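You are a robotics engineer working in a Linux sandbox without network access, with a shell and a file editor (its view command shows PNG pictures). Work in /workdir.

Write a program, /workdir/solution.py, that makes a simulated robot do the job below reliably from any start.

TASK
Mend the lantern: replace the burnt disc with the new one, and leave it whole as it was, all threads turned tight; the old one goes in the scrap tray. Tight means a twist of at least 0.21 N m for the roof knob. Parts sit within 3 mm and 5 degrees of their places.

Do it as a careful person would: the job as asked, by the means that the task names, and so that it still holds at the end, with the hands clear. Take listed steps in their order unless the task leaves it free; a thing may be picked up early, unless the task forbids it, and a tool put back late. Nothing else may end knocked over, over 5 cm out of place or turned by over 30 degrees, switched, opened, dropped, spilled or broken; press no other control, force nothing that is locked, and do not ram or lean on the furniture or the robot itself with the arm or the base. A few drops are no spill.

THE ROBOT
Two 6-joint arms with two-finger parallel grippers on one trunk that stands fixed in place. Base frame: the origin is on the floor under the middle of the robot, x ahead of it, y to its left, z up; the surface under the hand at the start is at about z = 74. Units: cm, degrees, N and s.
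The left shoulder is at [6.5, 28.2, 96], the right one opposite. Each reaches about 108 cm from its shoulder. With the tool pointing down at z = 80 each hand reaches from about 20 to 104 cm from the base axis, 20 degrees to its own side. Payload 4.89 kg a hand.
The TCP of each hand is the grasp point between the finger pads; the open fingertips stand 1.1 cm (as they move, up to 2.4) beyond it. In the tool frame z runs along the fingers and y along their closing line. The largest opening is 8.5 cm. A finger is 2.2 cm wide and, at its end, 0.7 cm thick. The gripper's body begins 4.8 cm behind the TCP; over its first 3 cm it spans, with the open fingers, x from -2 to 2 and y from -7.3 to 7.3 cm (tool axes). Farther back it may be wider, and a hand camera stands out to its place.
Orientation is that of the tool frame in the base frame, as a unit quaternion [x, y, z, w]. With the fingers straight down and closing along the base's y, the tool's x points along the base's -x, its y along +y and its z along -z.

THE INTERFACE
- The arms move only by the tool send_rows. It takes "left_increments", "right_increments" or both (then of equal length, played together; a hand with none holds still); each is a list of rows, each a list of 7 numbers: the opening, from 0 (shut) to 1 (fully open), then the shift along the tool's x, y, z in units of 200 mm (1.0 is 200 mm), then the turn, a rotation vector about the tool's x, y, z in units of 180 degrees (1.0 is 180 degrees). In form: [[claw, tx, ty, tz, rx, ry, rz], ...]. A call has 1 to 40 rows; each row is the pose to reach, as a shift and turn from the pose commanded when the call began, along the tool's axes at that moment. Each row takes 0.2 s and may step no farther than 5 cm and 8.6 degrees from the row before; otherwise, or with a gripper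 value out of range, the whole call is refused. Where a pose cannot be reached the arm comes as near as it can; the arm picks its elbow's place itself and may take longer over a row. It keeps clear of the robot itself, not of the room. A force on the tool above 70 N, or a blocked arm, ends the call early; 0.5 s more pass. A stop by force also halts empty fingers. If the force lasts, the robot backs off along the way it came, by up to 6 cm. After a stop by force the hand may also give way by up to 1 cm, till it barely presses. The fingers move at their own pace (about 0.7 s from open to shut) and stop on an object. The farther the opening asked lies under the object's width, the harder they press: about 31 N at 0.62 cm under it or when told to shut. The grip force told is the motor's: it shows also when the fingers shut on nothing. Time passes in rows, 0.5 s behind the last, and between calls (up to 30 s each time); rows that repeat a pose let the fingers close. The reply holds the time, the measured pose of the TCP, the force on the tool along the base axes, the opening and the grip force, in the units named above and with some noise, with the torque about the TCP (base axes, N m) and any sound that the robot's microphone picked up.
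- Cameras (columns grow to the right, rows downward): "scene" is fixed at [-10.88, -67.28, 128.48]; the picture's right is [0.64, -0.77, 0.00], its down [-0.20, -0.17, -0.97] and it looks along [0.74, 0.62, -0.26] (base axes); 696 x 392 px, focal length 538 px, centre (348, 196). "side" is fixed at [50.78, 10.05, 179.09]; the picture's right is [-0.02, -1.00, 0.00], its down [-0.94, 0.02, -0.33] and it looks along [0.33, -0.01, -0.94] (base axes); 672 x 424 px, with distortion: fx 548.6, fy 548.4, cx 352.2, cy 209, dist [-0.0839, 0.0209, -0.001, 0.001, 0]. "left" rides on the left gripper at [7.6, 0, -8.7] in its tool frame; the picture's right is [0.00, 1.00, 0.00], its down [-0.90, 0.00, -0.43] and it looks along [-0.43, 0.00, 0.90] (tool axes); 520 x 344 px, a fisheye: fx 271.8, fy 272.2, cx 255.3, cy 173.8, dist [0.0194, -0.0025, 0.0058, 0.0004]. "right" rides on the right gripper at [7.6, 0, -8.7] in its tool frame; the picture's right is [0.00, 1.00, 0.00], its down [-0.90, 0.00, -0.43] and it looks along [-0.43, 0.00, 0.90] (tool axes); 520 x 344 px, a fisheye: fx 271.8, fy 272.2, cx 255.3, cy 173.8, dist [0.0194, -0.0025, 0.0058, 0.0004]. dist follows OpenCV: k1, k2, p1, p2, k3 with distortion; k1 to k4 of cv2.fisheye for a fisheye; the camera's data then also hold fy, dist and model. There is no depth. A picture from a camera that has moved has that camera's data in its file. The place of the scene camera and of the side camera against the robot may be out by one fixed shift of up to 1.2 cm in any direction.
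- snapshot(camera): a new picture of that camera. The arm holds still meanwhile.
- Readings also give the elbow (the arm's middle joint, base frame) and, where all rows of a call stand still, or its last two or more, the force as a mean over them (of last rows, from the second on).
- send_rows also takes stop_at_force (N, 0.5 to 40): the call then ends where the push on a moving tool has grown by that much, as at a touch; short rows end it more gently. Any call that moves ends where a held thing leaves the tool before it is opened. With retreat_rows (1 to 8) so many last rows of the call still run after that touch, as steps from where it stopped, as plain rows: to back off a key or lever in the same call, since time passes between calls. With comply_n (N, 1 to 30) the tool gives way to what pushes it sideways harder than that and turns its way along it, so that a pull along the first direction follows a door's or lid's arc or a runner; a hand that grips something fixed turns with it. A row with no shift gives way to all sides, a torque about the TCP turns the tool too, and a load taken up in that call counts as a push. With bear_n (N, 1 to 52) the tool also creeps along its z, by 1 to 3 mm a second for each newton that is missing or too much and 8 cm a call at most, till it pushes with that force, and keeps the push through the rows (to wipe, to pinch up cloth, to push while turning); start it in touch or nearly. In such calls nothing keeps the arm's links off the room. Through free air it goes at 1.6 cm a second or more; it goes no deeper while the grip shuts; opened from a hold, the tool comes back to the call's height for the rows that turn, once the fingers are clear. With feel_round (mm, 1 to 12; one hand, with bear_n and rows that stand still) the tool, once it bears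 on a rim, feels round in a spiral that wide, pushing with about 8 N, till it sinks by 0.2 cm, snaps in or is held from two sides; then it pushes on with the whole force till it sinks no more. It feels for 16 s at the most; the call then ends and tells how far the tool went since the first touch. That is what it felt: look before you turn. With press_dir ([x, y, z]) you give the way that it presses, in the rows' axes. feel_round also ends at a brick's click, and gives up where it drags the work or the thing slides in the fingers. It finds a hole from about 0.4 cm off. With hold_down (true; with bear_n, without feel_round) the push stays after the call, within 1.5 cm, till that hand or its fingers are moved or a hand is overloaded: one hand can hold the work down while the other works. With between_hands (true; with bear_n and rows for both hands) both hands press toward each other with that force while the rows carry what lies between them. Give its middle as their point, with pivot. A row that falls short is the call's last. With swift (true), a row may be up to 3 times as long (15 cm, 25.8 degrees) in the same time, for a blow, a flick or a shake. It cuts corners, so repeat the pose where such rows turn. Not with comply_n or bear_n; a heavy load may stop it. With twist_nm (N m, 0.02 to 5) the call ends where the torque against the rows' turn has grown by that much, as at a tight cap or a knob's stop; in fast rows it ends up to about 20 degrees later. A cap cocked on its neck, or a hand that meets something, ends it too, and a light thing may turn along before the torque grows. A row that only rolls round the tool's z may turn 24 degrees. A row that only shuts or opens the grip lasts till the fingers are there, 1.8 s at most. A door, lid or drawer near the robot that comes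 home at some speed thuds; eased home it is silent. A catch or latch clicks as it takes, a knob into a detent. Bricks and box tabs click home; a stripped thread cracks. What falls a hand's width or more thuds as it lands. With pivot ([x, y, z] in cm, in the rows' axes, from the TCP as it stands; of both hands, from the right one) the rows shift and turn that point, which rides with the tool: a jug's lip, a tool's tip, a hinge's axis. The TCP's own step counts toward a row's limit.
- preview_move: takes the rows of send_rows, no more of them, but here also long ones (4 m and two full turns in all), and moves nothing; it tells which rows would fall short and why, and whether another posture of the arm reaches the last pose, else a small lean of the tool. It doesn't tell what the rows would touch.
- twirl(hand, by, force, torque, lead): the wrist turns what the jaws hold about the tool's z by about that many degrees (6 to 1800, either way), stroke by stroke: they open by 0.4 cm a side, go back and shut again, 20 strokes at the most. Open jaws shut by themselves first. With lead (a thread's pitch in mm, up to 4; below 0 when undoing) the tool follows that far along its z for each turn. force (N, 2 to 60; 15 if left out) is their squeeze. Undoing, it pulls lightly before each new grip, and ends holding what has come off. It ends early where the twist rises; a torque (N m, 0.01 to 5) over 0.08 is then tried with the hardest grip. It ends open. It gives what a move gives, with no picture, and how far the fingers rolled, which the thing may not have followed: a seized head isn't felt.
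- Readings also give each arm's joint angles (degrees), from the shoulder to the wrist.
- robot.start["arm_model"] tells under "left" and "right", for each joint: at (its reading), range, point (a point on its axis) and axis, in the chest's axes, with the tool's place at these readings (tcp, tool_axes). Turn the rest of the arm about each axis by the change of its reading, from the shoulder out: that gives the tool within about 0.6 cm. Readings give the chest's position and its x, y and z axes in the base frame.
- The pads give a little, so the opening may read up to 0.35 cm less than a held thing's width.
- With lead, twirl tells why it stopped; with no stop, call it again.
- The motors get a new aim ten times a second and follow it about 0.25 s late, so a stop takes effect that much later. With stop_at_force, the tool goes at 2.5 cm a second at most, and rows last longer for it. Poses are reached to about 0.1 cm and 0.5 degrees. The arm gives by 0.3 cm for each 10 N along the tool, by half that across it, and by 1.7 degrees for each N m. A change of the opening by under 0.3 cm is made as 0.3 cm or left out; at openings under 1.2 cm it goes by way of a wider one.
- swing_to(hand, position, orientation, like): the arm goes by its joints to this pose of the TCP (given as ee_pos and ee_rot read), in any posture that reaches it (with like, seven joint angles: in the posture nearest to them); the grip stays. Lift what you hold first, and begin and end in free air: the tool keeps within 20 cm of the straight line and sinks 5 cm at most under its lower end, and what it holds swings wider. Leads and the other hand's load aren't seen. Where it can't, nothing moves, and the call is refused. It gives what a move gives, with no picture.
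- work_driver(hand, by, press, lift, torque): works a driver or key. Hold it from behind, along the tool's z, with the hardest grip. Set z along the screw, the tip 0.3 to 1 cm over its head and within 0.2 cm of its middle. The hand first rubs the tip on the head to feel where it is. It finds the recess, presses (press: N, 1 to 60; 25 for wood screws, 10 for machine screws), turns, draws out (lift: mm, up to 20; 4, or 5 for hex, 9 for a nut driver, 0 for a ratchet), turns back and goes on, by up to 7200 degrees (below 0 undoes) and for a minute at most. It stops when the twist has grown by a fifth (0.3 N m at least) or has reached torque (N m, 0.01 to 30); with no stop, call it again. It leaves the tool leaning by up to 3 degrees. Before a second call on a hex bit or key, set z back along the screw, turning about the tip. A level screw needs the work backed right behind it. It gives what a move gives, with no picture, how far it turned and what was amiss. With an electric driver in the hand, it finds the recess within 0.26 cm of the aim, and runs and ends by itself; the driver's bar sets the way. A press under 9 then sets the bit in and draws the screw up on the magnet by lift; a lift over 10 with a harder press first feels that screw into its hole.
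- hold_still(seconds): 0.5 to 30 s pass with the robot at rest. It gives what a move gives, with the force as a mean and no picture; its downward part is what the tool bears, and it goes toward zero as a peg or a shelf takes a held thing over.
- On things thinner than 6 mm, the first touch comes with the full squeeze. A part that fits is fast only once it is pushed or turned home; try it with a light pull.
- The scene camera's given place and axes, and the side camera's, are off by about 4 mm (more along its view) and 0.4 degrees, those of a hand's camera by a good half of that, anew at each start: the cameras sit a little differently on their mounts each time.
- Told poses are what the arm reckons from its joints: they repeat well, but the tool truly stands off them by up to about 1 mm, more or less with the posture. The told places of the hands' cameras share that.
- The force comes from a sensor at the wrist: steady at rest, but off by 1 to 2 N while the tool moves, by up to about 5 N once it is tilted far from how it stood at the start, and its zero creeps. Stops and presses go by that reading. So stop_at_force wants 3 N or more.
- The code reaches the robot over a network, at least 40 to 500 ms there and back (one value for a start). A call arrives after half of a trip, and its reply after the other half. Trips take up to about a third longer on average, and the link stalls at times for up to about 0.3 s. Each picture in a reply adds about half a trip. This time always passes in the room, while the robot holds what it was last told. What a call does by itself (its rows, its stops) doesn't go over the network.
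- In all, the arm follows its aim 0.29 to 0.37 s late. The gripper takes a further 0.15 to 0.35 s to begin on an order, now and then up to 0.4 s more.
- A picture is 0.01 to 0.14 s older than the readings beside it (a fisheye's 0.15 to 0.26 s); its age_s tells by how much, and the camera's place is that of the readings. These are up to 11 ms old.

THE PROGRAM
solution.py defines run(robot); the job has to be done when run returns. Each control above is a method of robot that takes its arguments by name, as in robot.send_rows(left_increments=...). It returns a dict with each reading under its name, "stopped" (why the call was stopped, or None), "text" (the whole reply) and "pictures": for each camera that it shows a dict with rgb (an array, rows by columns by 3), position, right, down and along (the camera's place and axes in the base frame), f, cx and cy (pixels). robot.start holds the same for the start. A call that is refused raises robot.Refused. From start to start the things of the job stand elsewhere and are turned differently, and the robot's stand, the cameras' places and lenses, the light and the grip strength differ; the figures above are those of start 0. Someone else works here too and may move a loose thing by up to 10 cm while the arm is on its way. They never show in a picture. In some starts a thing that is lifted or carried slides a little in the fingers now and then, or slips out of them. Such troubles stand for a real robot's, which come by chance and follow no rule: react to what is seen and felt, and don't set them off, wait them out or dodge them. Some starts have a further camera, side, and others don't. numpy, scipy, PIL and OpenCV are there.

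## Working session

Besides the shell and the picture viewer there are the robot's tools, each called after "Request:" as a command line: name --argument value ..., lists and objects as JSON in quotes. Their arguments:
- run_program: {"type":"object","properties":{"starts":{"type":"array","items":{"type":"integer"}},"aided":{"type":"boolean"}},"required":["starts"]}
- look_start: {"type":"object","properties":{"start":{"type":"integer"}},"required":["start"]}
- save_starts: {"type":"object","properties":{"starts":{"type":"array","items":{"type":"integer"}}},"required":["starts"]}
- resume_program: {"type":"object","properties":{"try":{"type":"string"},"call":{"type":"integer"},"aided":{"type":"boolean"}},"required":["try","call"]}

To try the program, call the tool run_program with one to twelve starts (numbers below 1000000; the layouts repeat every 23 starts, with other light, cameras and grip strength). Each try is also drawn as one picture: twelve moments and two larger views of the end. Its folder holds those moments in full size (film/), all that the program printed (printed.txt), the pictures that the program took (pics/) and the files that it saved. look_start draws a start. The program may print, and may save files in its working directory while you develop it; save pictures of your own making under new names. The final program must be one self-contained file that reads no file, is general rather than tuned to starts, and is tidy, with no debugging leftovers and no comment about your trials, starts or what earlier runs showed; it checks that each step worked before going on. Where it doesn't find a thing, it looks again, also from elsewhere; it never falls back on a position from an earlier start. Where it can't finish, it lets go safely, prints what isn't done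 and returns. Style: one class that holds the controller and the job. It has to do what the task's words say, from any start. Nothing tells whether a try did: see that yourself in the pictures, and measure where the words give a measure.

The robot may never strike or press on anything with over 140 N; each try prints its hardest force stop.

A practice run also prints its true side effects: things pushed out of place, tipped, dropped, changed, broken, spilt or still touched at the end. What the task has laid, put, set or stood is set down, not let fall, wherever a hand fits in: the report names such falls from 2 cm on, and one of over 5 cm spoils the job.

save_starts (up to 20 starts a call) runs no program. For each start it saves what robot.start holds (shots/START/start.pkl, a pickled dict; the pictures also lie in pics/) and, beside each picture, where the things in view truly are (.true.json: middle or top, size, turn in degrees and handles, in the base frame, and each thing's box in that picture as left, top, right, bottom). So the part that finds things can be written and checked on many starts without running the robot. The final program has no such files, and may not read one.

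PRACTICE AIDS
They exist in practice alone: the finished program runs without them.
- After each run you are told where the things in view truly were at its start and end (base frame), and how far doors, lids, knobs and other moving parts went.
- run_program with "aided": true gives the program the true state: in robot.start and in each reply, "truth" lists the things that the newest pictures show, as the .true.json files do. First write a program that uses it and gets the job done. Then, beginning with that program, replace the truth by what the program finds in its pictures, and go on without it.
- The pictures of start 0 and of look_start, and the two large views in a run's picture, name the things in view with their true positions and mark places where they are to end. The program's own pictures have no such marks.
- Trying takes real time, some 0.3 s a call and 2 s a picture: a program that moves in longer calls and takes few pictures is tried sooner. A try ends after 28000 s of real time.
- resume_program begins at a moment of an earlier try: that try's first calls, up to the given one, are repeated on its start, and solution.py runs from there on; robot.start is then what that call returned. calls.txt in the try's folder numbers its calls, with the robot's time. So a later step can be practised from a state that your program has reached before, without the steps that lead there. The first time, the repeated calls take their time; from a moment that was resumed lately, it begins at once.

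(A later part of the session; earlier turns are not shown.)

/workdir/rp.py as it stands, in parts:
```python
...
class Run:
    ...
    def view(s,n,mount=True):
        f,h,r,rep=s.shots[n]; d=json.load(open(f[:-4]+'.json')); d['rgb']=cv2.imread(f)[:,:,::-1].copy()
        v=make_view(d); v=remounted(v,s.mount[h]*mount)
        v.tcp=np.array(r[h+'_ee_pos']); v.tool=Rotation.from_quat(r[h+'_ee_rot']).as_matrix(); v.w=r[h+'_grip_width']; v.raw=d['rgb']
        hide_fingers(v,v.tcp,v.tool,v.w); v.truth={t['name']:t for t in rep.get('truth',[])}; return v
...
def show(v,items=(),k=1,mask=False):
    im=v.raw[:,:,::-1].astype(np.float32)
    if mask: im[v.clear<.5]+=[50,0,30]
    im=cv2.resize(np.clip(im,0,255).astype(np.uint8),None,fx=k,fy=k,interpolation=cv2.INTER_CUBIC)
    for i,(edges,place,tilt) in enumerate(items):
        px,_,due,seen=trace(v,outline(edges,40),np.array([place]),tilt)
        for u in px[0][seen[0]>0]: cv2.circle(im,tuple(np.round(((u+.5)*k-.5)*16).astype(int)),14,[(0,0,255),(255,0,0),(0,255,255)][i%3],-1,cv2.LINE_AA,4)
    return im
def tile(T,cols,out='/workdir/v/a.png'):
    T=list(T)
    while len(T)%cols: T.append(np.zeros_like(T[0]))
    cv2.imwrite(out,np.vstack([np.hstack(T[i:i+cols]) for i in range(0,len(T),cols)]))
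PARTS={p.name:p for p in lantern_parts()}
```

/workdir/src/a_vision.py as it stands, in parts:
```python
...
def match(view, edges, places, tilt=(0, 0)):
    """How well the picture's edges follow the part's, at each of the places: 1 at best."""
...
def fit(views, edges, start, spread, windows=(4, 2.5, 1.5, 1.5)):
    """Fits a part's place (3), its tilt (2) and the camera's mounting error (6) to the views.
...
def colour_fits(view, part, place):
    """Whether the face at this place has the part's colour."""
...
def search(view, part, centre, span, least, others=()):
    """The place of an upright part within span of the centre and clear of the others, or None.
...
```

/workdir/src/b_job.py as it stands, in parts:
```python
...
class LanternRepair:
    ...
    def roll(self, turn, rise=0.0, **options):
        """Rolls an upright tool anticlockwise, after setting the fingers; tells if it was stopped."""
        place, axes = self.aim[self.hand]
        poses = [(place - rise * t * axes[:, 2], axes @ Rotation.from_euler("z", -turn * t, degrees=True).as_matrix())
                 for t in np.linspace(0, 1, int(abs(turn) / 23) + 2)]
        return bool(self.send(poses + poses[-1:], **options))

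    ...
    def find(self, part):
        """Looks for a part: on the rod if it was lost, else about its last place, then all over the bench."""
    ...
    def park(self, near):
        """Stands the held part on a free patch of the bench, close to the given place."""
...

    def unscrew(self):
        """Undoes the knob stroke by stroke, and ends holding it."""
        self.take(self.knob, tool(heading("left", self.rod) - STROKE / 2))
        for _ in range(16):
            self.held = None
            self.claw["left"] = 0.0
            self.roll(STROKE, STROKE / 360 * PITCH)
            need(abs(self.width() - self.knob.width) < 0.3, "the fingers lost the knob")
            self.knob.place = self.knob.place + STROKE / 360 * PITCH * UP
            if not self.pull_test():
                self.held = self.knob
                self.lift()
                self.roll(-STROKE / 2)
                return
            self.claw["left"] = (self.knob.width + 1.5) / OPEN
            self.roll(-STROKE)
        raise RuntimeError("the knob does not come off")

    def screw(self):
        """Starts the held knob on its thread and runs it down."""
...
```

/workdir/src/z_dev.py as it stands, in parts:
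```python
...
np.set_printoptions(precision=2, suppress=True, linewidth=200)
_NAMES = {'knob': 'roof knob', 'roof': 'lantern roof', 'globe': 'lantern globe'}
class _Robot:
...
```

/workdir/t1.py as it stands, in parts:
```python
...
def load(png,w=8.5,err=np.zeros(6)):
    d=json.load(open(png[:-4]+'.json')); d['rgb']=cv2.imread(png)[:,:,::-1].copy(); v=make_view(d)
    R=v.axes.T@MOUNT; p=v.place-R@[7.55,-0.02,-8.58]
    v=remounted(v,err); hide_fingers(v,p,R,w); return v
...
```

```bash
cd /workdir && for s in 2 11 12 14; do echo "=== $s"; grep -B7 -A22 "slipped out" runs/012_start$s/printed.txt | cut -c1-200; done | head -230
```

```text
=== 2
 116  332.4     take(new disc, yaw-6/lean37) [left]
 118  337.4       grip(4.40) -> 
                  search new disc near [68.38 13.35 74.  ] -> [68.45 13.4  74.04] [0.96] (0.0s)
 120  342.1       probe([67.45 13.51 77.01], 6) -> False at [67.41 13.49 76.98] F [0.6, -0.9, -0.3] Tz 0.03 w 4.44
 121  343.6       grip(0) ->  at [67.41 13.49 76.98] F [0.9, -1.2, -0.1] Tz 0.05 w 2.52
 122  346.8       probe([67.45 13.51 80.01], 15) -> False at [67.46 13.49 80.01] F [0.7, -0.5, -1.7] Tz -0.03 w 2.4
      !123 send_rows stopped in row 6 (left hand): the held thing left the tool; the commanded pose is now the measured one ['heard: thud']
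the new disc slipped out of the fingers; trying again
 123  348.4 recover() [left]
 124  350.0   grip(4.30) -> 
 125  351.1 install(new disc) [left]
 125  351.1   find(new disc) [left]
 127  355.1     grip(8.50) -> 
                search new disc near [86.05 19.94 78.  ] -> None  (0.0s)
                search new disc near [68.45 13.4  74.  ] -> [68.35 13.23 74.06] [0.92] (0.4s)
 130  357.6   find(new disc) -> [68.35 13.23 74.  ] mounted False TRUE [68.3, 13.3] foot 74.0 zc-h/2 74.00 yaw -120.0 tilt 0
 130  357.6   fetch(left, new disc, 37) [left]
 130  357.6     find(new disc) [left]
                  search new disc near [68.35 13.23 74.  ] -> [68.33 13.22 74.12] [0.9] (0.4s)
 132  359.3     find(new disc) -> [68.33 13.22 74.  ] mounted False TRUE [68.3, 13.3] foot 74.0 zc-h/2 74.00 yaw -120.0 tilt 0
 132  359.3     take(new disc, yaw-6/lean37) [left]
 134  363.9       grip(4.40) -> 
                  search new disc near [68.33 13.22 74.  ] -> [68.43 13.23 74.04] [0.96] (0.0s)
 136  368.6       probe([67.43 13.34 77.01], 6) -> False at [67.36 13.39 77.04] F [0.2, -1.1, 0.0] Tz 0.05 w 4.4
 137  370.2       grip(0) ->  at [67.36 13.39 77.03] F [0.7, -0.6, 0.3] Tz 0.03 w 2.4
 138  373.3       probe([67.43 13.34 80.01], 15) -> False at [67.41 13.33 80.01] F [0.7, -1.5, -1.4] Tz 0.05 w 2.4
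 140  377.0   align([86.05 19.94 93.6 ], yaw-6/lean37) -> foot [86.09 19.94 93.54] d_offset [-0.07  0.   -0.01] up [0.09 0.2 ] TRUE [86.0, 20.0] foot 93.5 zc-h/2 93.50 yaw -120.0 tilt 0
 141  385.5     probe([85.01 20.06 79.76], 5) -> True at [85.01 20.06 81.04] F [1.5, -0.9, -0.3] Tz 0.0 w 2.4
 141  385.5   lower([86.05 19.94 78.  ], 5) -> 0.08 at [85.01 20.06 81.04] F [1.5, -0.9, -0.3] Tz 0.0 w 2.4
 142  386.8   grip(4.20) -> 
--
 181  480.1     find(small louvre) -> [74.02 53.96 74.  ] mounted False TRUE [73.9, 54.0] foot 74.0 zc-h/2 74.00 yaw -90.0 tilt 0
 181  480.1     take(small louvre, yaw-6/lean28) [left]
 183  484.6       grip(4.20) -> 
                  search small louvre near [74.02 53.96 74.  ] -> [73.98 53.99 74.05] [0.9] (0.0s)
 185  489.1       probe([73.24 54.07 77.82], 6) -> False at [73.25 54.04 77.83] F [1.1, -1.1, 0.1] Tz 0.03 w 4.24
 186  491.0       grip(0) ->  at [73.25 54.04 77.84] F [1.2, -1.5, 0.3] Tz 0.04 w 2.36
      !187 send_rows stopped in row 12 (left hand): the held thing left the tool; the commanded pose is now the measured one []
the small louvre slipped out of the fingers; trying again
 187  493.9 recover() [left]
 188  495.7   grip(4.30) -> 
 189  496.8 install(small louvre) [left]
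 189  496.8   find(small louvre) [left]
 191  502.2     grip(8.50) -> 
                search small louvre near [86.05 19.94 85.  ] -> None  (0.0s)
                search small louvre near [73.98 53.99 74.  ] -> [74.06 53.72 74.05] [0.87] (0.3s)
 194  505.9   find(small louvre) -> [74.06 53.72 74.  ] mounted False TRUE [74.0, 53.8] foot 74.0 zc-h/2 74.00 yaw -85.0 tilt 0
 194  505.9   fetch(left, small louvre, 28) [left]
 194  505.9     find(small louvre) [left]
                  search small louvre near [74.06 53.72 74.  ] -> [74.06 53.76 74.  ] [0.86] (0.3s)
 196  507.5     find(small louvre) -> [74.06 53.76 74.  ] mounted False TRUE [74.0, 53.8] foot 74.0 zc-h/2 74.00 yaw -85.0 tilt 0
 196  507.5     take(small louvre, yaw-6/lean28) [left]
 198  512.6       grip(4.20) -> 
                  search small louvre near [74.06 53.76 74.  ] -> [74.02 53.76 74.02] [0.9] (0.0s)
 200  517.3       probe([73.28 53.84 77.82], 6) -> False at [73.3  53.85 77.8 ] F [1.1, -0.7, -0.1] Tz 0.02 w 4.24
 201  519.5       grip(0) ->  at [73.3  53.85 77.82] F [0.7, -0.7, 0.0] Tz 0.03 w 2.36
 202  522.6       probe([73.28 53.84 80.82], 15) -> False at [73.28 53.83 80.81] F [0.8, -0.8, -1.1] Tz 0.0 w 2.36
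 204  527.2   align([86.05 19.94 93.6 ], yaw-6/lean28) -> foot [86.01 19.87 93.59] d_offset [-0.01 -0.   -0.04] up [-0.26  0.71] TRUE [86.0, 19.9] foot 93.5 zc-h/2 93.50 yaw -85.0 tilt 0
 205  535.4     probe([85.32 20.03 87.58], 5) -> True at [85.35 20.04 88.84] F [0.6, -1.7, 0.6] Tz 0.08 w 2.36
 205  535.4   lower([86.05 19.94 85.  ], 5) -> 0.07 at [85.35 20.04 88.84] F [0.6, -1.7, 0.6] Tz 0.08 w 2.36
 206  536.7   grip(4.00) -> 
=== 11
 192  505.1     take(globe, yaw77/lean0) [left]
 194  510.8       grip(2.02) -> 
                  search globe near [67.08 23.92 74.  ] -> [67.11 23.93 73.93] [0.74] (0.0s)
 196  515.3       probe([61.26 25.27 83.83], 6) -> False at [61.34 25.23 83.83] F [0.1, 0.0, 0.6] Tz 0.03 w 2.0
 197  516.6       grip(0) ->  at [61.33 25.23 83.83] F [0.2, 0.3, 0.8] Tz 0.04 w 0.24
 198  519.9       probe([61.26 25.27 86.83], 15) -> False at [61.26 25.25 86.85] F [0.3, 0.5, -1.4] Tz 0.0 w 0.24
      !199 send_rows stopped in row 4 (left hand): the held thing left the tool; the commanded pose is now the measured one []
the globe slipped out of the fingers; trying again
 199  521.3 recover() [left]
 200  522.9   grip(4.30) -> 
 201  524.0 install(globe) [left]
 201  524.0   find(globe) [left]
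 203  528.8     grip(8.50) -> 
                search globe near [86.02 10.02 78.3 ] -> None  (0.0s)
                search globe near [67.11 23.93 74.  ] -> [65.33 24.69 73.86] [0.75] (0.7s)
 206  531.3   find(globe) -> [65.33 24.69 74.  ] mounted False TRUE [65.3, 24.7] foot 74.0 zc-h/2 73.95 yaw -90.0 tilt 0
 206  531.3   fetch(left, globe, 0) [left]
 206  531.3     find(globe) [left]
                  search globe near [65.33 24.69 74.  ] -> [65.34 24.69 73.89] [0.66] (0.6s)
 208  533.3     find(globe) -> [65.34 24.69 74.  ] mounted False TRUE [65.3, 24.7] foot 74.0 zc-h/2 73.95 yaw -90.0 tilt 0
 208  533.3     take(globe, yaw77/lean0) [left]
 210  538.8       grip(2.02) -> 
                  search globe near [65.34 24.69 74.  ] -> [65.37 24.73 73.92] [0.75] (0.0s)
 212  543.4       probe([59.52 26.07 83.83], 6) -> False at [59.47 26.04 83.84] F [0.6, 0.1, 0.9] Tz 0.01 w 2.03
 213  544.9       grip(0) ->  at [59.46 26.04 83.84] F [0.0, 0.1, 1.1] Tz 0.03 w 0.29
 214  548.1       probe([59.52 26.07 86.83], 15) -> False at [59.47 26.07 86.88] F [0.3, 0.1, -1.4] Tz 0.0 w 0.29
 216  552.2   align([86.02 10.02 93.6 ], yaw77/lean0) -> foot [85.89  9.92 93.48] d_offset [0.16 0.01 0.1 ] up [0.4  0.21] TRUE [85.9, 9.9] foot 93.5 zc-h/2 93.55 yaw -91.0 tilt 0
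 217  560.7     probe([80.22 11.51 87.03], 5) -> True at [80.26 11.5  88.21] F [-0.1, 0.5, 1.5] Tz 0.02 w 0.24
 217  560.7   lower([86.02 10.02 78.3 ], 5) -> -0.00 at [80.26 11.5  88.21] F [-0.1, 0.5, 1.5] Tz 0.02 w 0.24
 218  562.0   grip(2.12) -> 
=== 12
 163  454.6     take(small louvre, yaw-21/lean28) [left]
 165  459.1       grip(4.20) -> 
                  search small louvre near [85.92 42.   74.  ] -> [85.99 42.03 74.04] [0.92] (0.0s)
 167  463.8       probe([85.3  42.3  77.82], 6) -> False at [85.29 42.24 77.82] F [0.4, -0.4, -0.7] Tz 0.0 w 4.21
 168  466.0       grip(0) ->  at [85.29 42.23 77.83] F [0.4, -0.6, -0.4] Tz 0.0 w 2.41
 169  469.2       probe([85.3  42.3  80.82], 15) -> False at [85.32 42.26 80.83] F [0.2, -0.8, -1.3] Tz 0.0 w 2.41
      !170 send_rows stopped in row 8 (left hand): the held thing left the tool; the commanded pose is now the measured one ['heard: thud']
the small louvre slipped out of the fingers; trying again
 170  471.3 recover() [left]
 171  472.9   grip(4.30) -> 
 172  474.3 install(small louvre) [left]
 172  474.3   find(small louvre) [left]
 174  478.4     grip(8.50) -> 
                search small louvre near [86.03 19.96 85.  ] -> None  (0.0s)
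                search small louvre near [85.99 42.03 74.  ] -> [87.04 42.33 73.99] [0.93] (0.3s)
 177  481.3   find(small louvre) -> [87.04 42.33 74.  ] mounted False TRUE [87.1, 42.4] foot 74.0 zc-h/2 74.00 yaw -88.0 tilt 0
 177  481.3   fetch(left, small louvre, 28) [left]
 177  481.3     find(small louvre) [left]
                  search small louvre near [87.04 42.33 74.  ] -> [87.04 42.34 74.03] [0.93] (0.3s)
 179  483.0     find(small louvre) -> [87.04 42.34 74.  ] mounted False TRUE [87.1, 42.4] foot 74.0 zc-h/2 74.00 yaw -88.0 tilt 0
 179  483.0     take(small louvre, yaw-6/lean28) [left]
 181  488.1       grip(4.20) -> 
                  search small louvre near [87.04 42.34 74.  ] -> [87.09 42.35 74.06] [0.91] (0.0s)
 183  492.8       probe([86.35 42.43 77.82], 6) -> False at [86.35 42.44 77.82] F [0.1, -0.6, -0.3] Tz 0.02 w 4.23
 184  494.8       grip(0) ->  at [86.35 42.45 77.82] F [0.1, -0.4, -0.3] Tz -0.02 w 2.35
 185  498.0       probe([86.35 42.43 80.82], 15) -> False at [86.36 42.43 80.86] F [0.2, -0.4, -1.9] Tz -0.02 w 2.35
 187  502.0   align([86.03 19.96 93.6 ], yaw-6/lean28) -> foot [86.08 19.86 93.67] d_offset [-0.05 -0.   -0.04] up [0.34 0.13] TRUE [86.1, 19.9] foot 93.6 zc-h/2 93.60 yaw -88.0 tilt 0
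 188  506.6     probe([85.26 20.05 87.56], 5) -> True at [85.34 20.03 93.62] F [-0.1, -0.3, -0.8] Tz -0.01 w 2.35
 188  506.6   lower([86.03 19.96 85.  ], 5) -> 4.86 at [85.34 20.03 93.62] F [-0.1, -0.3, -0.8] Tz -0.01 w 2.35
      !189 send_rows stopped in row 3 (left hand): it sank and bears again, or is held from two sides; the commanded pose is now the measured one ['the left tool went since the first touch: [0.11, 0.0
=== 14
  52  129.7     grip(4.80) -> 
  53  131.0 remove(roof) [left]
  53  131.0   take(roof, yaw-6/lean0) [left]
  55  135.7     grip(4.90) -> 
  56  140.4     probe([86.01 19.97 91.58], 6) -> False at [85.97 19.95 91.61] F [0.4, 0.0, 0.5] Tz 0.03 w 4.79
  57  141.9     grip(0) ->  at [85.97 19.95 91.6 ] F [0.3, -0.3, 0.5] Tz 0.0 w 2.96
      !58 send_rows stopped in row 24 (left hand): the held thing left the tool; the commanded pose is now the measured one []
the roof slipped out of the fingers; trying again
  58  147.3 recover() [left]
  59  148.8   grip(4.30) -> 
  60  149.9 remove(roof) [left]
  60  149.9   find(roof) [left]
  62  152.7     grip(8.50) -> 
                search roof near [86.01 19.97 87.8 ] -> [86.05 19.89 87.78] [0.8] (0.0s)
  63  152.7   find(roof) -> [86.01 19.97 87.8 ] mounted True TRUE [86.0, 19.9] foot 87.8 zc-h/2 87.80 yaw -88.0 tilt 0
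  63  152.7   take(roof, yaw-6/lean0) [left]
  65  155.8     grip(4.90) -> 
  66  160.4     probe([86.01 19.97 91.58], 6) -> False at [86.07 19.92 91.6 ] F [0.1, 0.2, 0.5] Tz 0.03 w 4.93
  67  162.6     grip(0) ->  at [86.07 19.91 91.61] F [-0.2, 0.4, 0.8] Tz 0.01 w 2.96
  68  168.1     probe([86.01 19.97 97.48], 15) -> False at [86.05 19.97 97.44] F [0.3, 0.1, -2.6] Tz 0.01 w 2.96
  68  168.1   park([76.01 43.97 74.  ]) [left]
  70  172.2     align([90.  45.  76.5], yaw-6/lean0) -> foot [90.13 44.91 76.5 ] d_offset [ 0.   -0.    0.01] up [-0.19 -0.09] TRUE [90.1, 44.9] foot 76.4 zc-h/2 76.50 yaw -88.0 tilt 0
  71  175.7       probe([90.  45.  76.6], 4) -> True at [90.12 45.01 77.82] F [0.0, 0.3, -1.9] Tz 0.02 w 2.96
  71  175.7     lower([90. 45. 74.]) -> 0.02 at [90.12 45.01 77.82] F [0.0, 0.3, -1.9] Tz 0.02 w 2.96
  72  177.0     grip(4.70) -> 
  73  178.3 remove(globe) [left]
  73  178.3   take(globe, yaw84/lean0) [left]
  75  183.6     grip(2.02) -> 
  76  190.9     probe([80.04 20.61 88.13], 6) -> False at [79.99 20.64 88.06] F [0.0, 0.2, 0.4] Tz 0.02 w 2.01
  77  192.4     grip(0) ->  at [80.01 20.63 88.09] F [-0.3, -0.2, 0.5] Tz 0.0 w 0.41
--
  83  212.0   take(small louvre, yaw-6/lean28) [left]
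  85  217.2     grip(4.20) -> 
  86  223.9     probe([85.27 20.05 88.82], 6) -> False at [85.22 19.97 88.81] F [2.3, -2.8, 1.0] Tz 0.15 w 4.22
  87  226.1     grip(0) ->  at [85.23 19.99 88.8 ] F [2.4, -2.6, 1.2] Tz 0.16 w 2.35
  88  233.8     probe([85.27 20.05 97.52], 15) -> False at [85.27 19.96 97.51] F [2.2, -2.3, -0.2] Tz 0.11 w 2.35
  88  233.8   park([76.01 43.97 74.  ]) [left]
      !89 send_rows stopped in row 15 (left hand): the held thing left the tool; the commanded pose is now the measured one ['heard: thud']
the small louvre slipped out of the fingers; trying again
  89  237.5 recover() [left]
  90  239.0   grip(4.30) -> 
  91  240.2 remove(small louvre) [left]
  91  240.2   find(small louvre) [left]
  93  244.7     grip(8.50) -> 
                search small louvre near [86.01 19.97 85.  ] -> None  (0.0s)
                search small louvre near [86.01 19.97 74.  ] -> None  (0.3s)
                search small louvre near [88. 12. 74.] -> None  (0.3s)
                search small louvre near [70. 14. 74.] -> [71.02 34.62 73.99] [0.9] (0.2s)
 100  250.9   find(small louvre) -> [71.02 34.62 74.  ] mounted False TRUE [71.1, 34.7] foot 74.0 zc-h/2 74.00 yaw -69.0 tilt 0
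 100  250.9 remove(medium louvre) [left]
 100  250.9   take(medium louvre, yaw-6/lean28) [left]
 102  255.3     grip(4.20) -> 
 103  263.9     probe([85.27 20.05 86.22], 6) -> False at [85.27 20.   86.19] F [2.2, -2.5, 0.8] Tz 0.1 w 4.22
 104  266.0     grip(0) ->  at [85.27 20.01 86.19] F [2.2, -2.7, 0.7] Tz 0.14 w 2.35
 105  274.5     probe([85.27 20.05 97.52], 15) -> False at [85.26 20.02 97.54] F [1.8, -2.8, -0.3] Tz 0.12 w 2.35
 105  274.5   park([76.01 43.97 74.  ]) [left]
 107  279.5     align([80.  59.  76.5], yaw-66/lean28) -> foot [79.97 59.04 76.55] d_offset [-0.02  0.   -0.06] up [-0.06  0.27] TRUE [80.0, 59.0] foot 76.5 zc-h/2 76.50 yaw -150.0 tilt 0
 108  283.0       probe([79.7  59.67 76.56], 4) -> True at [79.69 59.73 77.81] F [0.5, -1.6, 2.1] Tz 0.03 w 2.35
 108  283.0     lower([80. 59. 74.]) -> 0.06 at [79.69 59.73 77.81] F [0.5, -1.6, 2.1] Tz 0.03 w 2.35
 109  284.6     grip(4.00) -> 
 110  285.9 remove(large louvre) [left]
```

```bash
cd /workdir && grep -E "survey|calibrate\(|align|again|met" runs/012_start5/printed.txt | cut -c1-200 | head -20; echo; grep -B12 -A14 "did not get" runs/012_start9/printed.txt | cut -c1-200; echo; for s in 3 11 15; do grep -B5 -A9 "no longer" runs/012_start$s/printed.txt | cut -c1-180 | grep -E "find\(.*->|search|take|longer" | head -7; done; awk '/scrap\(burnt/,0' runs/012_start3/printed.txt | cut -c1-200 | head -24
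```

```text
   2    5.5 survey() [left]
   8   16.4 survey() -> rod [85.69 14.88 74.  ] new [90.66 -1.31 73.85] tray [ 90.95 -23.74  74.  ] TRUE [90.8, -1.2] foot 74.0 zc-h/2 74.00 yaw 136.0 tilt 0
   8   16.4 calibrate() [left]
  16   30.6 calibrate() -> rod [86.01 15.04 74.  ] mount [-0.04  0.05 -0.53  0.05 -0.17 -0.1 ] TRUE [86.0, 15.0] foot 87.8 zc-h/2 87.80 yaw -90.0 tilt 0
  50  129.7     align([76.  39.  76.5], yaw-10/lean0) -> foot [76.05 39.   76.53] d_offset [-0.01  0.    0.03] up [ 0.03 -0.1 ] TRUE [76.0, 39.0] foot 76.5 zc-h/2 76.50 yaw 148.0 tilt 0
  60  158.8     align([76.  53.  76.5], yaw-10/lean0) -> foot [75.99 53.04 76.58] d_offset [ 0.01  0.   -0.04] up [0.14 0.15] TRUE [76.0, 53.0] foot 76.6 zc-h/2 76.60 yaw -90.0 tilt 0
  70  193.5     align([66.  31.  76.5], yaw80/lean0) -> foot [66.   31.06 76.39] d_offset [-0.12  0.08  0.01] up [0.47 0.24] TRUE [66.0, 31.0] foot 76.3 zc-h/2 76.35 yaw -89.0 tilt 0
  80  225.8     align([86.  37.  76.5], yaw-10/lean28) -> foot [85.9  37.04 76.49] d_offset [ 0.12 -0.   -0.06] up [-0.08  0.3 ] TRUE [86.0, 37.0] foot 76.4 zc-h/2 76.50 yaw -90.0 tilt 1
  90  261.5     align([60.  47.  76.5], yaw-10/lean28) -> foot [60.02 47.08 76.53] d_offset [-0.01  0.   -0.06] up [-0.31 -0.2 ] TRUE [60.1, 47.0] foot 76.5 zc-h/2 76.50 yaw -90.0 tilt 0
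 100  297.5     align([94.  49.  76.5], yaw-10/lean28) -> foot [93.87 49.02 76.4 ] d_offset [ 0.08  0.   -0.04] up [0.14 0.04] TRUE [93.9, 49.0] foot 76.4 zc-h/2 76.40 yaw -90.0 tilt 0
the fingers met something over the burnt disc; trying again
the fingers met something over the burnt disc; trying again
the fingers met something over the burnt disc; trying again
the fingers met something over the burnt disc; trying again
    raise RuntimeError("the step failed again and again")
RuntimeError: the step failed again and again

 132  397.1 install(large louvre) [left]
 132  397.1   fetch(left, large louvre, 28) [left]
 132  397.1     find(large louvre) [left]
 134  404.3       grip(8.50) -> 
                  search large louvre near [66.97 76.02 74.  ] -> [66.97 75.94 73.98] [0.9] (0.3s)
 135  404.3     find(large louvre) -> [66.97 75.94 74.  ] mounted False TRUE [67.0, 76.0] foot 74.0 zc-h/2 74.00 yaw -90.0 tilt 0
 135  404.3     take(large louvre, yaw1/lean28) [left]
 137  409.4       grip(4.20) -> 
                  search large louvre near [66.97 75.94 74.  ] -> [66.99 76.01 74.  ] [0.94] (0.0s)
 139  414.4       probe([66.25 75.99 77.82], 6) -> False at [66.27 75.98 77.84] F [-0.4, -0.6, 1.0] Tz 0.05 w 4.16
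 140  416.1       grip(0) ->  at [66.27 75.98 77.86] F [-0.8, -0.7, 1.3] Tz 0.06 w 0.0
 141  417.8       grip(4.20) -> 
the fingers did not get the large louvre; trying again
 141  417.8 recover() [left]
 142  418.9   grip(4.30) -> 
 143  420.1 install(large louvre) [left]
 143  420.1   find(large louvre) [left]
 145  427.5     grip(8.50) -> 
                search large louvre near [86.05 29.96 79.8 ] -> None  (0.0s)
                search large louvre near [66.99 76.01 74.  ] -> [65.58 82.58 74.01] [0.87] (0.3s)
 148  432.4   find(large louvre) -> [65.58 82.58 74.  ] mounted False TRUE [65.6, 82.7] foot 74.0 zc-h/2 74.00 yaw -91.0 tilt 0
 148  432.4   fetch(left, large louvre, 28) [left]
 148  432.4     find(large louvre) [left]
                  search large louvre near [65.58 82.58 74.  ] -> [65.59 82.59 73.99] [0.9] (0.3s)
 150  434.8     find(large louvre) -> [65.59 82.59 74.  ] mounted False TRUE [65.6, 82.7] foot 74.0 zc-h/2 74.00 yaw -91.0 tilt 0
 150  434.8     take(large louvre, yaw1/lean28) [left]
 152  439.6       grip(4.20) -> 

                  search new disc near [73.29  5.68 74.  ] -> [73.16  5.74 74.19] [0.89] (0.5s)
 116  323.4     find(new disc) -> [73.16  5.74 74.  ] mounted False TRUE [73.3, 5.8] foot 74.0 zc-h/2 74.00 yaw -76.0 tilt 0
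 116  323.4     take(new disc, yaw-6/lean37) [left]
                  search new disc near [73.16  5.74 74.  ] -> None  (0.0s)
the new disc is no longer where it was seen; trying again
                  search new disc near [73.16  5.74 74.  ] -> [68.21 13.84 74.08] [0.96] (0.5s)
 124  333.8     find(new disc) -> [68.21 13.84 74.  ] mounted False TRUE [68.4, 14.0] foot 74.0 zc-h/2 74.00 yaw -75.0 tilt 0
                  search large louvre near [59.04 53.02 74.  ] -> [58.92 52.91 74.03] [0.89] (0.3s)
 133  373.3     find(large louvre) -> [58.92 52.91 74.  ] mounted False TRUE [58.9, 53.0] foot 74.0 zc-h/2 74.00 yaw -80.0 tilt 0
 133  373.3     take(large louvre, yaw-13/lean28) [left]
                  search large louvre near [58.92 52.91 74.  ] -> None  (0.0s)
the large louvre is no longer where it was seen; trying again
                  search large louvre near [58.92 52.91 74.  ] -> [63.14 58.02 74.01] [0.92] (0.3s)
 141  383.6     find(large louvre) -> [63.14 58.02 74.  ] mounted False TRUE [63.1, 58.1] foot 74.0 zc-h/2 74.00 yaw -79.0 tilt 0
                  search roof near [76.01 58.08 74.  ] -> [76.   58.08 73.98] [0.92] (0.6s)
 197  575.6     find(roof) -> [76.   58.08 74.  ] mounted False TRUE [76.0, 58.0] foot 74.0 zc-h/2 74.00 yaw -90.0 tilt 0
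 197  575.6     take(roof, yaw-6/lean0) [left]
                  search roof near [76.   58.08 74.  ] -> None  (0.0s)
the roof is no longer where it was seen; trying again
                  search roof near [76.   58.08 74.  ] -> [85.26 55.96 74.14] [0.91] (0.6s)
 205  588.5     find(roof) -> [85.26 55.96 74.  ] mounted False TRUE [85.3, 56.0] foot 74.0 zc-h/2 74.00 yaw -90.0 tilt 0
 244  653.3 scrap(burnt disc) [left]
 246  658.1     grip(8.50) -> 
 247  658.1   locate_tray() -> [ 91.13 -18.75  74.  ] {'name': 'scrap tray', 'centre': [91.0, -18.5, 76.7], 'size': [18.0, 18.0, 5.5], 'yaw': -90.0, 'tilt': 0, 'foot_top_z': [74.0, 79.5], 'n': 247}
 247  658.1   fetch(right, burnt disc, 0) [left]
 247  658.1     find(burnt disc) [left]
                  search burnt disc near [60.09 -5.98 74.  ] -> [59.93 -5.98 74.08] [0.97] (0.6s)
 249  660.5     find(burnt disc) -> [59.93 -5.98 74.  ] mounted False TRUE [60.1, -5.9] foot 74.0 zc-h/2 74.00 yaw -90.0 tilt 0
 250  665.9     take(burnt disc, yaw30/lean0) [right]
 252  671.8       grip(4.40) -> 
                  search burnt disc near [59.93 -5.98 74.  ] -> [59.9  -5.89 74.3 ] [0.93] (0.0s)
 254  676.3       probe([59.9  -5.89 76.83], 6) -> False at [59.89 -5.9  76.83] F [-0.4, -0.2, 0.9] Tz 0.01 w 4.41
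 255  678.2       grip(0) ->  at [59.88 -5.9  76.83] F [-0.9, -0.2, 1.3] Tz 0.03 w 2.52
 256  681.2       probe([59.9  -5.89 79.83], 15) -> False at [59.87 -5.91 79.87] F [-0.1, -0.4, -1.4] Tz 0.0 w 2.52
 258  685.1   align([ 91.13 -18.75  81.7 ], yaw30/lean0) -> foot [ 91.09 -18.79  81.96] d_offset [-0.03  0.   -0.32] up [0.25 0.01] TRUE [91.2, -18.7] foot 81.7 zc-h/2 81.70 yaw -90.0 tilt 0
 259  692.2     probe([ 91.11 -18.76  75.71], 4) -> True at [ 91.13 -18.83  77.24] F [0.0, 0.0, 0.8] Tz -0.01 w 2.49
 259  692.2   lower([ 91.13 -18.75  74.4 ]) -> 0.33 at [ 91.13 -18.83  77.24] F [0.0, 0.0, 0.8] Tz -0.01 w 2.49
 260  693.5   grip(4.20) -> 
 263  699.0   grip(8.50) -> 
              search burnt disc near [ 91.13 -18.75  74.4 ] -> None  (0.0s)
the burnt disc is not in the tray; trying again
 264  699.0 recover() [right]
 265  700.0   grip(8.52) -> 
 266  701.1 scrap(burnt disc) [right]
 268  702.1   locate_tray() -> [ 90.95 -18.48  74.  ] {'name': 'scrap tray', 'centre': [91.0, -18.5, 76.7], 'size': [18.0, 18.0, 5.5], 'yaw': -90.0, 'tilt': 0, 'foot_top_z': [74.0, 79.5], 'n': 268}
```

```bash
cd /workdir && cat > t5.py <<'E'
from rp import *
r=Run('012_start5')
last=None
for n,name,kw,rep in r.log:
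    for t in rep.get('truth',[]) or []:
        if t['name']=='lantern globe' and n>66 and t['centre']!=last:
            last=t['centre']; print(n,name,t['centre'],t['yaw'],t['tilt'],rep.get('left_ee_pos'))
for n,name,kw,rep in r.log[70:108]:
    if name!='snapshot': print(n,rep['left_ee_pos'],rep['left_force'],len(kw.get('left_increments',[])),(rep['stopped'] or '')[:30])
E
python3 t5.py
```

```text
67 send_rows [86.1, 15.1, 83.0] -89.0 0 [80.18, 16.03, 88.09]
68 send_rows [86.0, 15.1, 98.4] -89.0 0 [80.15, 15.98, 103.46]
69 send_rows [66.0, 31.0, 81.2] -89.0 0 [60.16, 31.91, 86.25]
70 snapshot [66.0, 31.0, 81.1] -89.0 0 None
71 send_rows [66.1, 31.0, 78.8] -89.0 0 [60.16, 31.87, 83.8]
72 send_rows [66.1, 31.0, 78.7] -89.0 0 [60.15, 31.88, 83.8]
94 send_rows [70.3, 22.8, 78.7] -89.0 0 [85.24, 15.11, 96.3]
107 send_rows [70.3, 22.7, 78.7] -89.0 0 [84.98, 15.24, 81.99]
111 send_rows [70.3, 22.7, 78.8] -89.0 0 [84.99, 15.18, 81.94]
112 send_rows [70.3, 22.7, 78.7] -89.0 0 [85.05, 15.14, 82.0]
71 [60.16, 31.87, 83.8] [0.5, 0.1, 0.3] 15 stopped in row 13 (left hand):
72 [60.15, 31.88, 83.8] [0.5, 0.1, -0.2] 1 
73 [60.16, 31.87, 88.26] [0.3, 0.0, -0.8] 3 
74 [85.27, 15.26, 96.36] [-0.1, -0.1, -2.0] 13 
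75 [85.28, 15.27, 96.36] [0.2, 0.0, -2.0] 1 
76 [85.32, 15.19, 88.85] [0.1, -0.2, -1.6] 31 
77 [85.32, 15.19, 88.85] [-0.3, -0.1, -1.6] 1 
78 [85.31, 15.21, 97.59] [-0.2, -0.2, -2.5] 35 
79 [85.28, 37.15, 80.31] [-0.2, -0.1, -2.0] 16 
81 [85.4, 37.14, 77.87] [0.4, -0.6, -0.9] 15 stopped in row 13 (left hand):
82 [85.4, 37.14, 77.87] [-0.2, 0.0, -1.7] 1 
83 [85.4, 37.16, 82.33] [0.1, 0.2, -1.8] 3 
84 [85.32, 15.16, 96.3] [0.1, 0.0, -2.5] 13 
85 [85.31, 15.17, 96.3] [0.0, 0.2, -2.1] 1 
86 [85.28, 15.14, 86.2] [-0.1, -0.2, -1.2] 39 
87 [85.27, 15.14, 86.19] [-0.1, -0.1, -1.2] 1 
88 [85.22, 15.16, 97.51] [-0.3, -0.1, -2.3] 39 
89 [59.3, 47.2, 80.29] [0.1, -0.4, -2.4] 21 
91 [59.37, 47.17, 77.81] [0.2, -0.7, -1.4] 15 stopped in row 12 (left hand):
92 [59.37, 47.17, 77.81] [0.3, -0.2, -2.0] 1 
93 [59.35, 47.16, 82.27] [-0.2, 0.1, -1.9] 3 
94 [85.24, 15.11, 96.3] [-0.2, -0.1, -2.1] 18 
95 [85.23, 15.15, 96.31] [-0.2, -0.4, -2.1] 1 
96 [85.3, 15.17, 83.64] [-0.3, -0.1, -1.8] 39 
97 [85.29, 15.17, 83.64] [-0.2, -0.1, -1.8] 1 
98 [85.3, 15.16, 97.52] [-0.1, -0.5, -2.8] 39 
99 [93.22, 49.13, 80.22] [-0.2, 0.0, -2.8] 20 
101 [93.38, 49.12, 77.82] [-0.4, -0.2, -0.8] 15 stopped in row 13 (left hand):
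102 [93.39, 49.14, 77.83] [-0.4, -0.3, -1.5] 1 
103 [93.27, 49.15, 82.29] [-0.1, -0.3, -2.0] 3 
104 [85.15, 15.11, 96.24] [0.0, -0.2, -2.7] 16 
105 [85.16, 15.14, 96.24] [0.1, 0.1, -2.7] 1 
106 [85.02, 15.22, 81.89] [-0.3, 0.0, -1.9] 39 stopped in row 39 (left hand):
107 [84.98, 15.24, 81.99] [-2.1, -0.4, 2.5] 1 
108 [85.04, 15.21, 84.85] [-0.4, 0.2, -2.9] 2 
```

View /workdir/runs/012_start5/film.png

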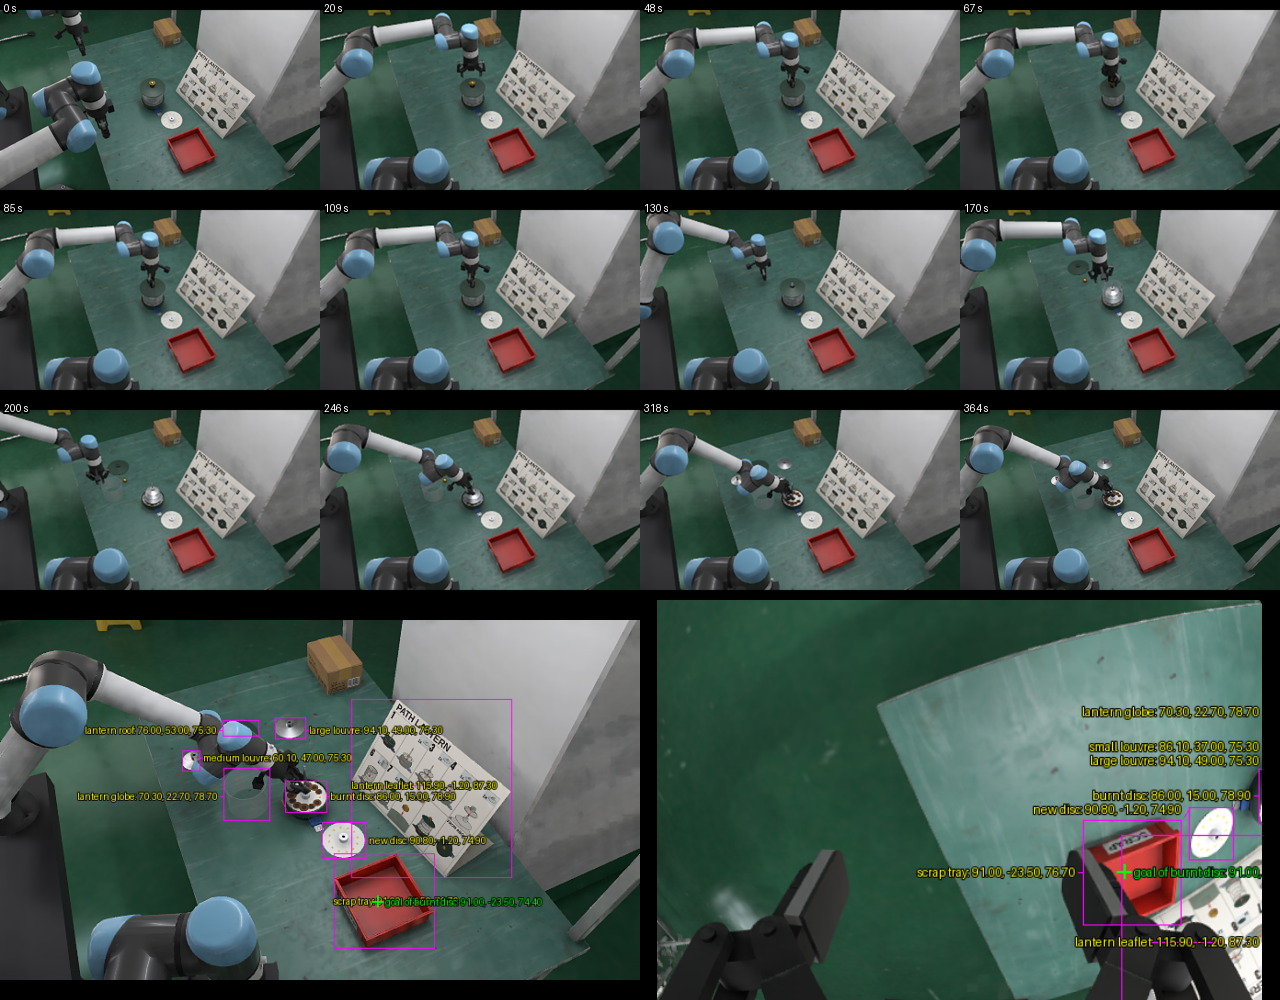

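```bash
cd /workdir && cat > t6.py <<'E'
from rp import *
import collections
S=collections.defaultdict(list)
for f in sorted(glob.glob('runs/012_start*/printed.txt')):
    t=open(f).read()
    for m in re.finditer(r'search ([a-z ]+?) near \[.*?\] -> \[.*?\] \[(\S+)\] \((\S+)s\)',t):
        S[m.group(1),float(m.group(3))>0.15].append(float(m.group(2)))
    a=t.find('unscrew('); b=t.find('park(',a); c=t.find(' screw(')
    m=re.search(r'survey\(\) -> rod \[(.*?)\] new \[(.*?)\]',t)
    d=np.array(m.group(2).split(),float)-np.array(m.group(1).split(),float)
    print(f.split('/')[1],'off',t[a:b].count('roll(310.00, 0.1'),'on',t[c:].count('roll(-310.00') if c>0 else None,'new',d[:2].round(), [l[l.find('->'):][:70] for l in t[c:].split('\n') if 'tighten' in l and c>0])
for k,v in sorted(S.items()): print(k,len(v),np.sort(v)[:6],np.median(v))
T=[]
r=Run('012_start3'); v=r.view(264); p=PARTS['burnt disc']; pl=fit([v],p.edges,[91.13,-18.75,74.4],[.5,.5,.15])[:3]; print(pl,match(v,p.edges,pl),colour_fits(v,p,pl),v.bench)
T.append(show(v,[(p.edges,pl,(0,0))]))
r=Run('012_start8'); n=[n for n,s in r.shots.items() if s[1]=='right']; print(n)
for k in n[-3:]:
    v=r.view(k); t=v.truth['burnt disc']; c=np.array(t['centre'])-[0,0,.9]; pl=fit([v],p.edges,c,[.5,.5,.6],(8,5,3,1.5))[:3]; print(k,c,pl,match(v,p.edges,pl),search(v,p,c,1.5,.42))
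    T.append(show(v,[(p.edges,c,(0,0))]))
tile(T,2)
for s in range(20):
    t={x['name']:x for x in json.load(open(glob.glob(f'shots/{s}/pics/*scene.true.json')[0]))} if glob.glob(f'shots/{s}/pics/*scene.true.json') else {}
    if 'new disc' in t: print(s,(np.array(t['new disc']['centre'])-t['lantern roof']['centre'])[:2].round(),t['lantern roof']['centre'][1],end=' | ')
E
python3 t6.py
```

```text
012_start10 off 7 on 7 new [ -6. -16.] ['-> None at [86.02 19.99 93.01] F [-1.1, 0.1, -0.3] Tz 0.04 w 4.48']
012_start11 off 7 on 7 new [-22.  -8.] ['-> None at [86.09 10.08 92.95] F [0.6, 0.2, 0.0] Tz 0.02 w 4.48']
012_start12 off 7 on 7 new [-13. -18.] ['-> None at [86.05 19.96 92.88] F [0.5, -0.7, 0.4] Tz -0.01 w 4.47']
012_start13 off 7 on 7 new [  3. -19.] ['-> None at [86.   25.   93.01] F [-1.0, 0.4, 0.3] Tz -0.03 w 4.48']
012_start14 off 7 on None new [-13. -12.] []
012_start15 off 7 on 7 new [  3. -18.] ['-> None at [85.99 20.   92.98] F [1.3, -0.4, 0.4] Tz 0.02 w 4.5']
012_start2 off 7 on 7 new [-18.  -6.] ['-> None at [86.04 19.96 93.  ] F [-0.1, -0.8, -0.8] Tz 0.0 w 4.48']
012_start3 off 7 on 7 new [-13. -14.] ['-> None at [85.9  19.84 93.07] F [0.0, -0.5, -0.3] Tz -0.01 w 4.47']
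012_start5 off 7 on None new [  5. -16.] []
012_start7 off 7 on 7 new [ -9. -19.] ['-> None at [86.07 20.04 92.92] F [0.3, 0.5, 0.7] Tz -0.04 w 4.48']
012_start8 off 7 on 7 new [-19. -12.] ['-> None at [86.01 14.91 92.97] F [-0.8, 1.0, 0.4] Tz -0.02 w 4.49']
012_start9 off 7 on 7 new [ -1. -20.] ['-> None at [85.97 29.95 93.  ] F [0.1, 0.0, -0.5] Tz -0.01 w 4.48']
('burnt disc', False) 19 [0.63 0.9  0.9  0.91 0.93 0.93] 0.96
('burnt disc', True) 11 [0.88 0.89 0.9  0.92 0.95 0.96] 0.96
('globe', False) 11 [0.73 0.74 0.75 0.79 0.79 0.8 ] 0.8
('globe', True) 12 [0.66 0.7  0.71 0.72 0.72 0.72] 0.73
('knob', False) 11 [0.86 0.88 0.89 0.89 0.89 0.9 ] 0.9
('knob', True) 21 [0.75 0.77 0.79 0.81 0.82 0.84] 0.89
('large louvre', False) 11 [0.92 0.94 0.94 0.94 0.94 0.95] 0.95
('large louvre', True) 13 [0.87 0.89 0.9  0.9  0.9  0.9 ] 0.9
('medium louvre', False) 10 [0.92 0.94 0.94 0.95 0.96 0.97] 0.965
('medium louvre', True) 10 [0.89 0.9  0.9  0.91 0.91 0.91] 0.91
('new disc', False) 12 [0.95 0.95 0.95 0.95 0.95 0.96] 0.96
('new disc', True) 26 [0.87 0.89 0.89 0.89 0.9  0.9 ] 0.915
('roof', False) 35 [0.47 0.5  0.51 0.51 0.53 0.57] 0.66
('roof', True) 11 [0.84 0.89 0.91 0.91 0.92 0.92] 0.92
('small louvre', False) 12 [0.89 0.9  0.9  0.9  0.9  0.9 ] 0.9
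('small louvre', True) 15 [0.86 0.87 0.87 0.88 0.88 0.89] 0.9
[ 91.09 -18.64  74.48] [0.97] False [78. 92. 73.]
[245, 250, 256]
245 [ 60.2 -12.9  74. ] [ 59.46 -13.13  74.64] [0.97] [ 59.46 -13.13  74.61]
250 [ 91.7 -23.2  81.7] [ 91.64 -23.16  81.64] [0.3] [ 91.4  -23.6   81.71]
256 [ 91.5 -23.3  74.4] [ 90.71 -23.39  74.75] [0.98] [ 90.77 -23.38  74.61]Traceback (most recent call last):
  File "/workdir/t6.py", line 22, in <module>
    t={x['name']:x for x in json.load(open(glob.glob(f'shots/{s}/pics/*scene.true.json')[0]))} if glob.glob(f'shots/{s}/pics/*scene.true.json') else {}
       ~^^^^^^^^
TypeError: string indices must be integers, not 'str'
```

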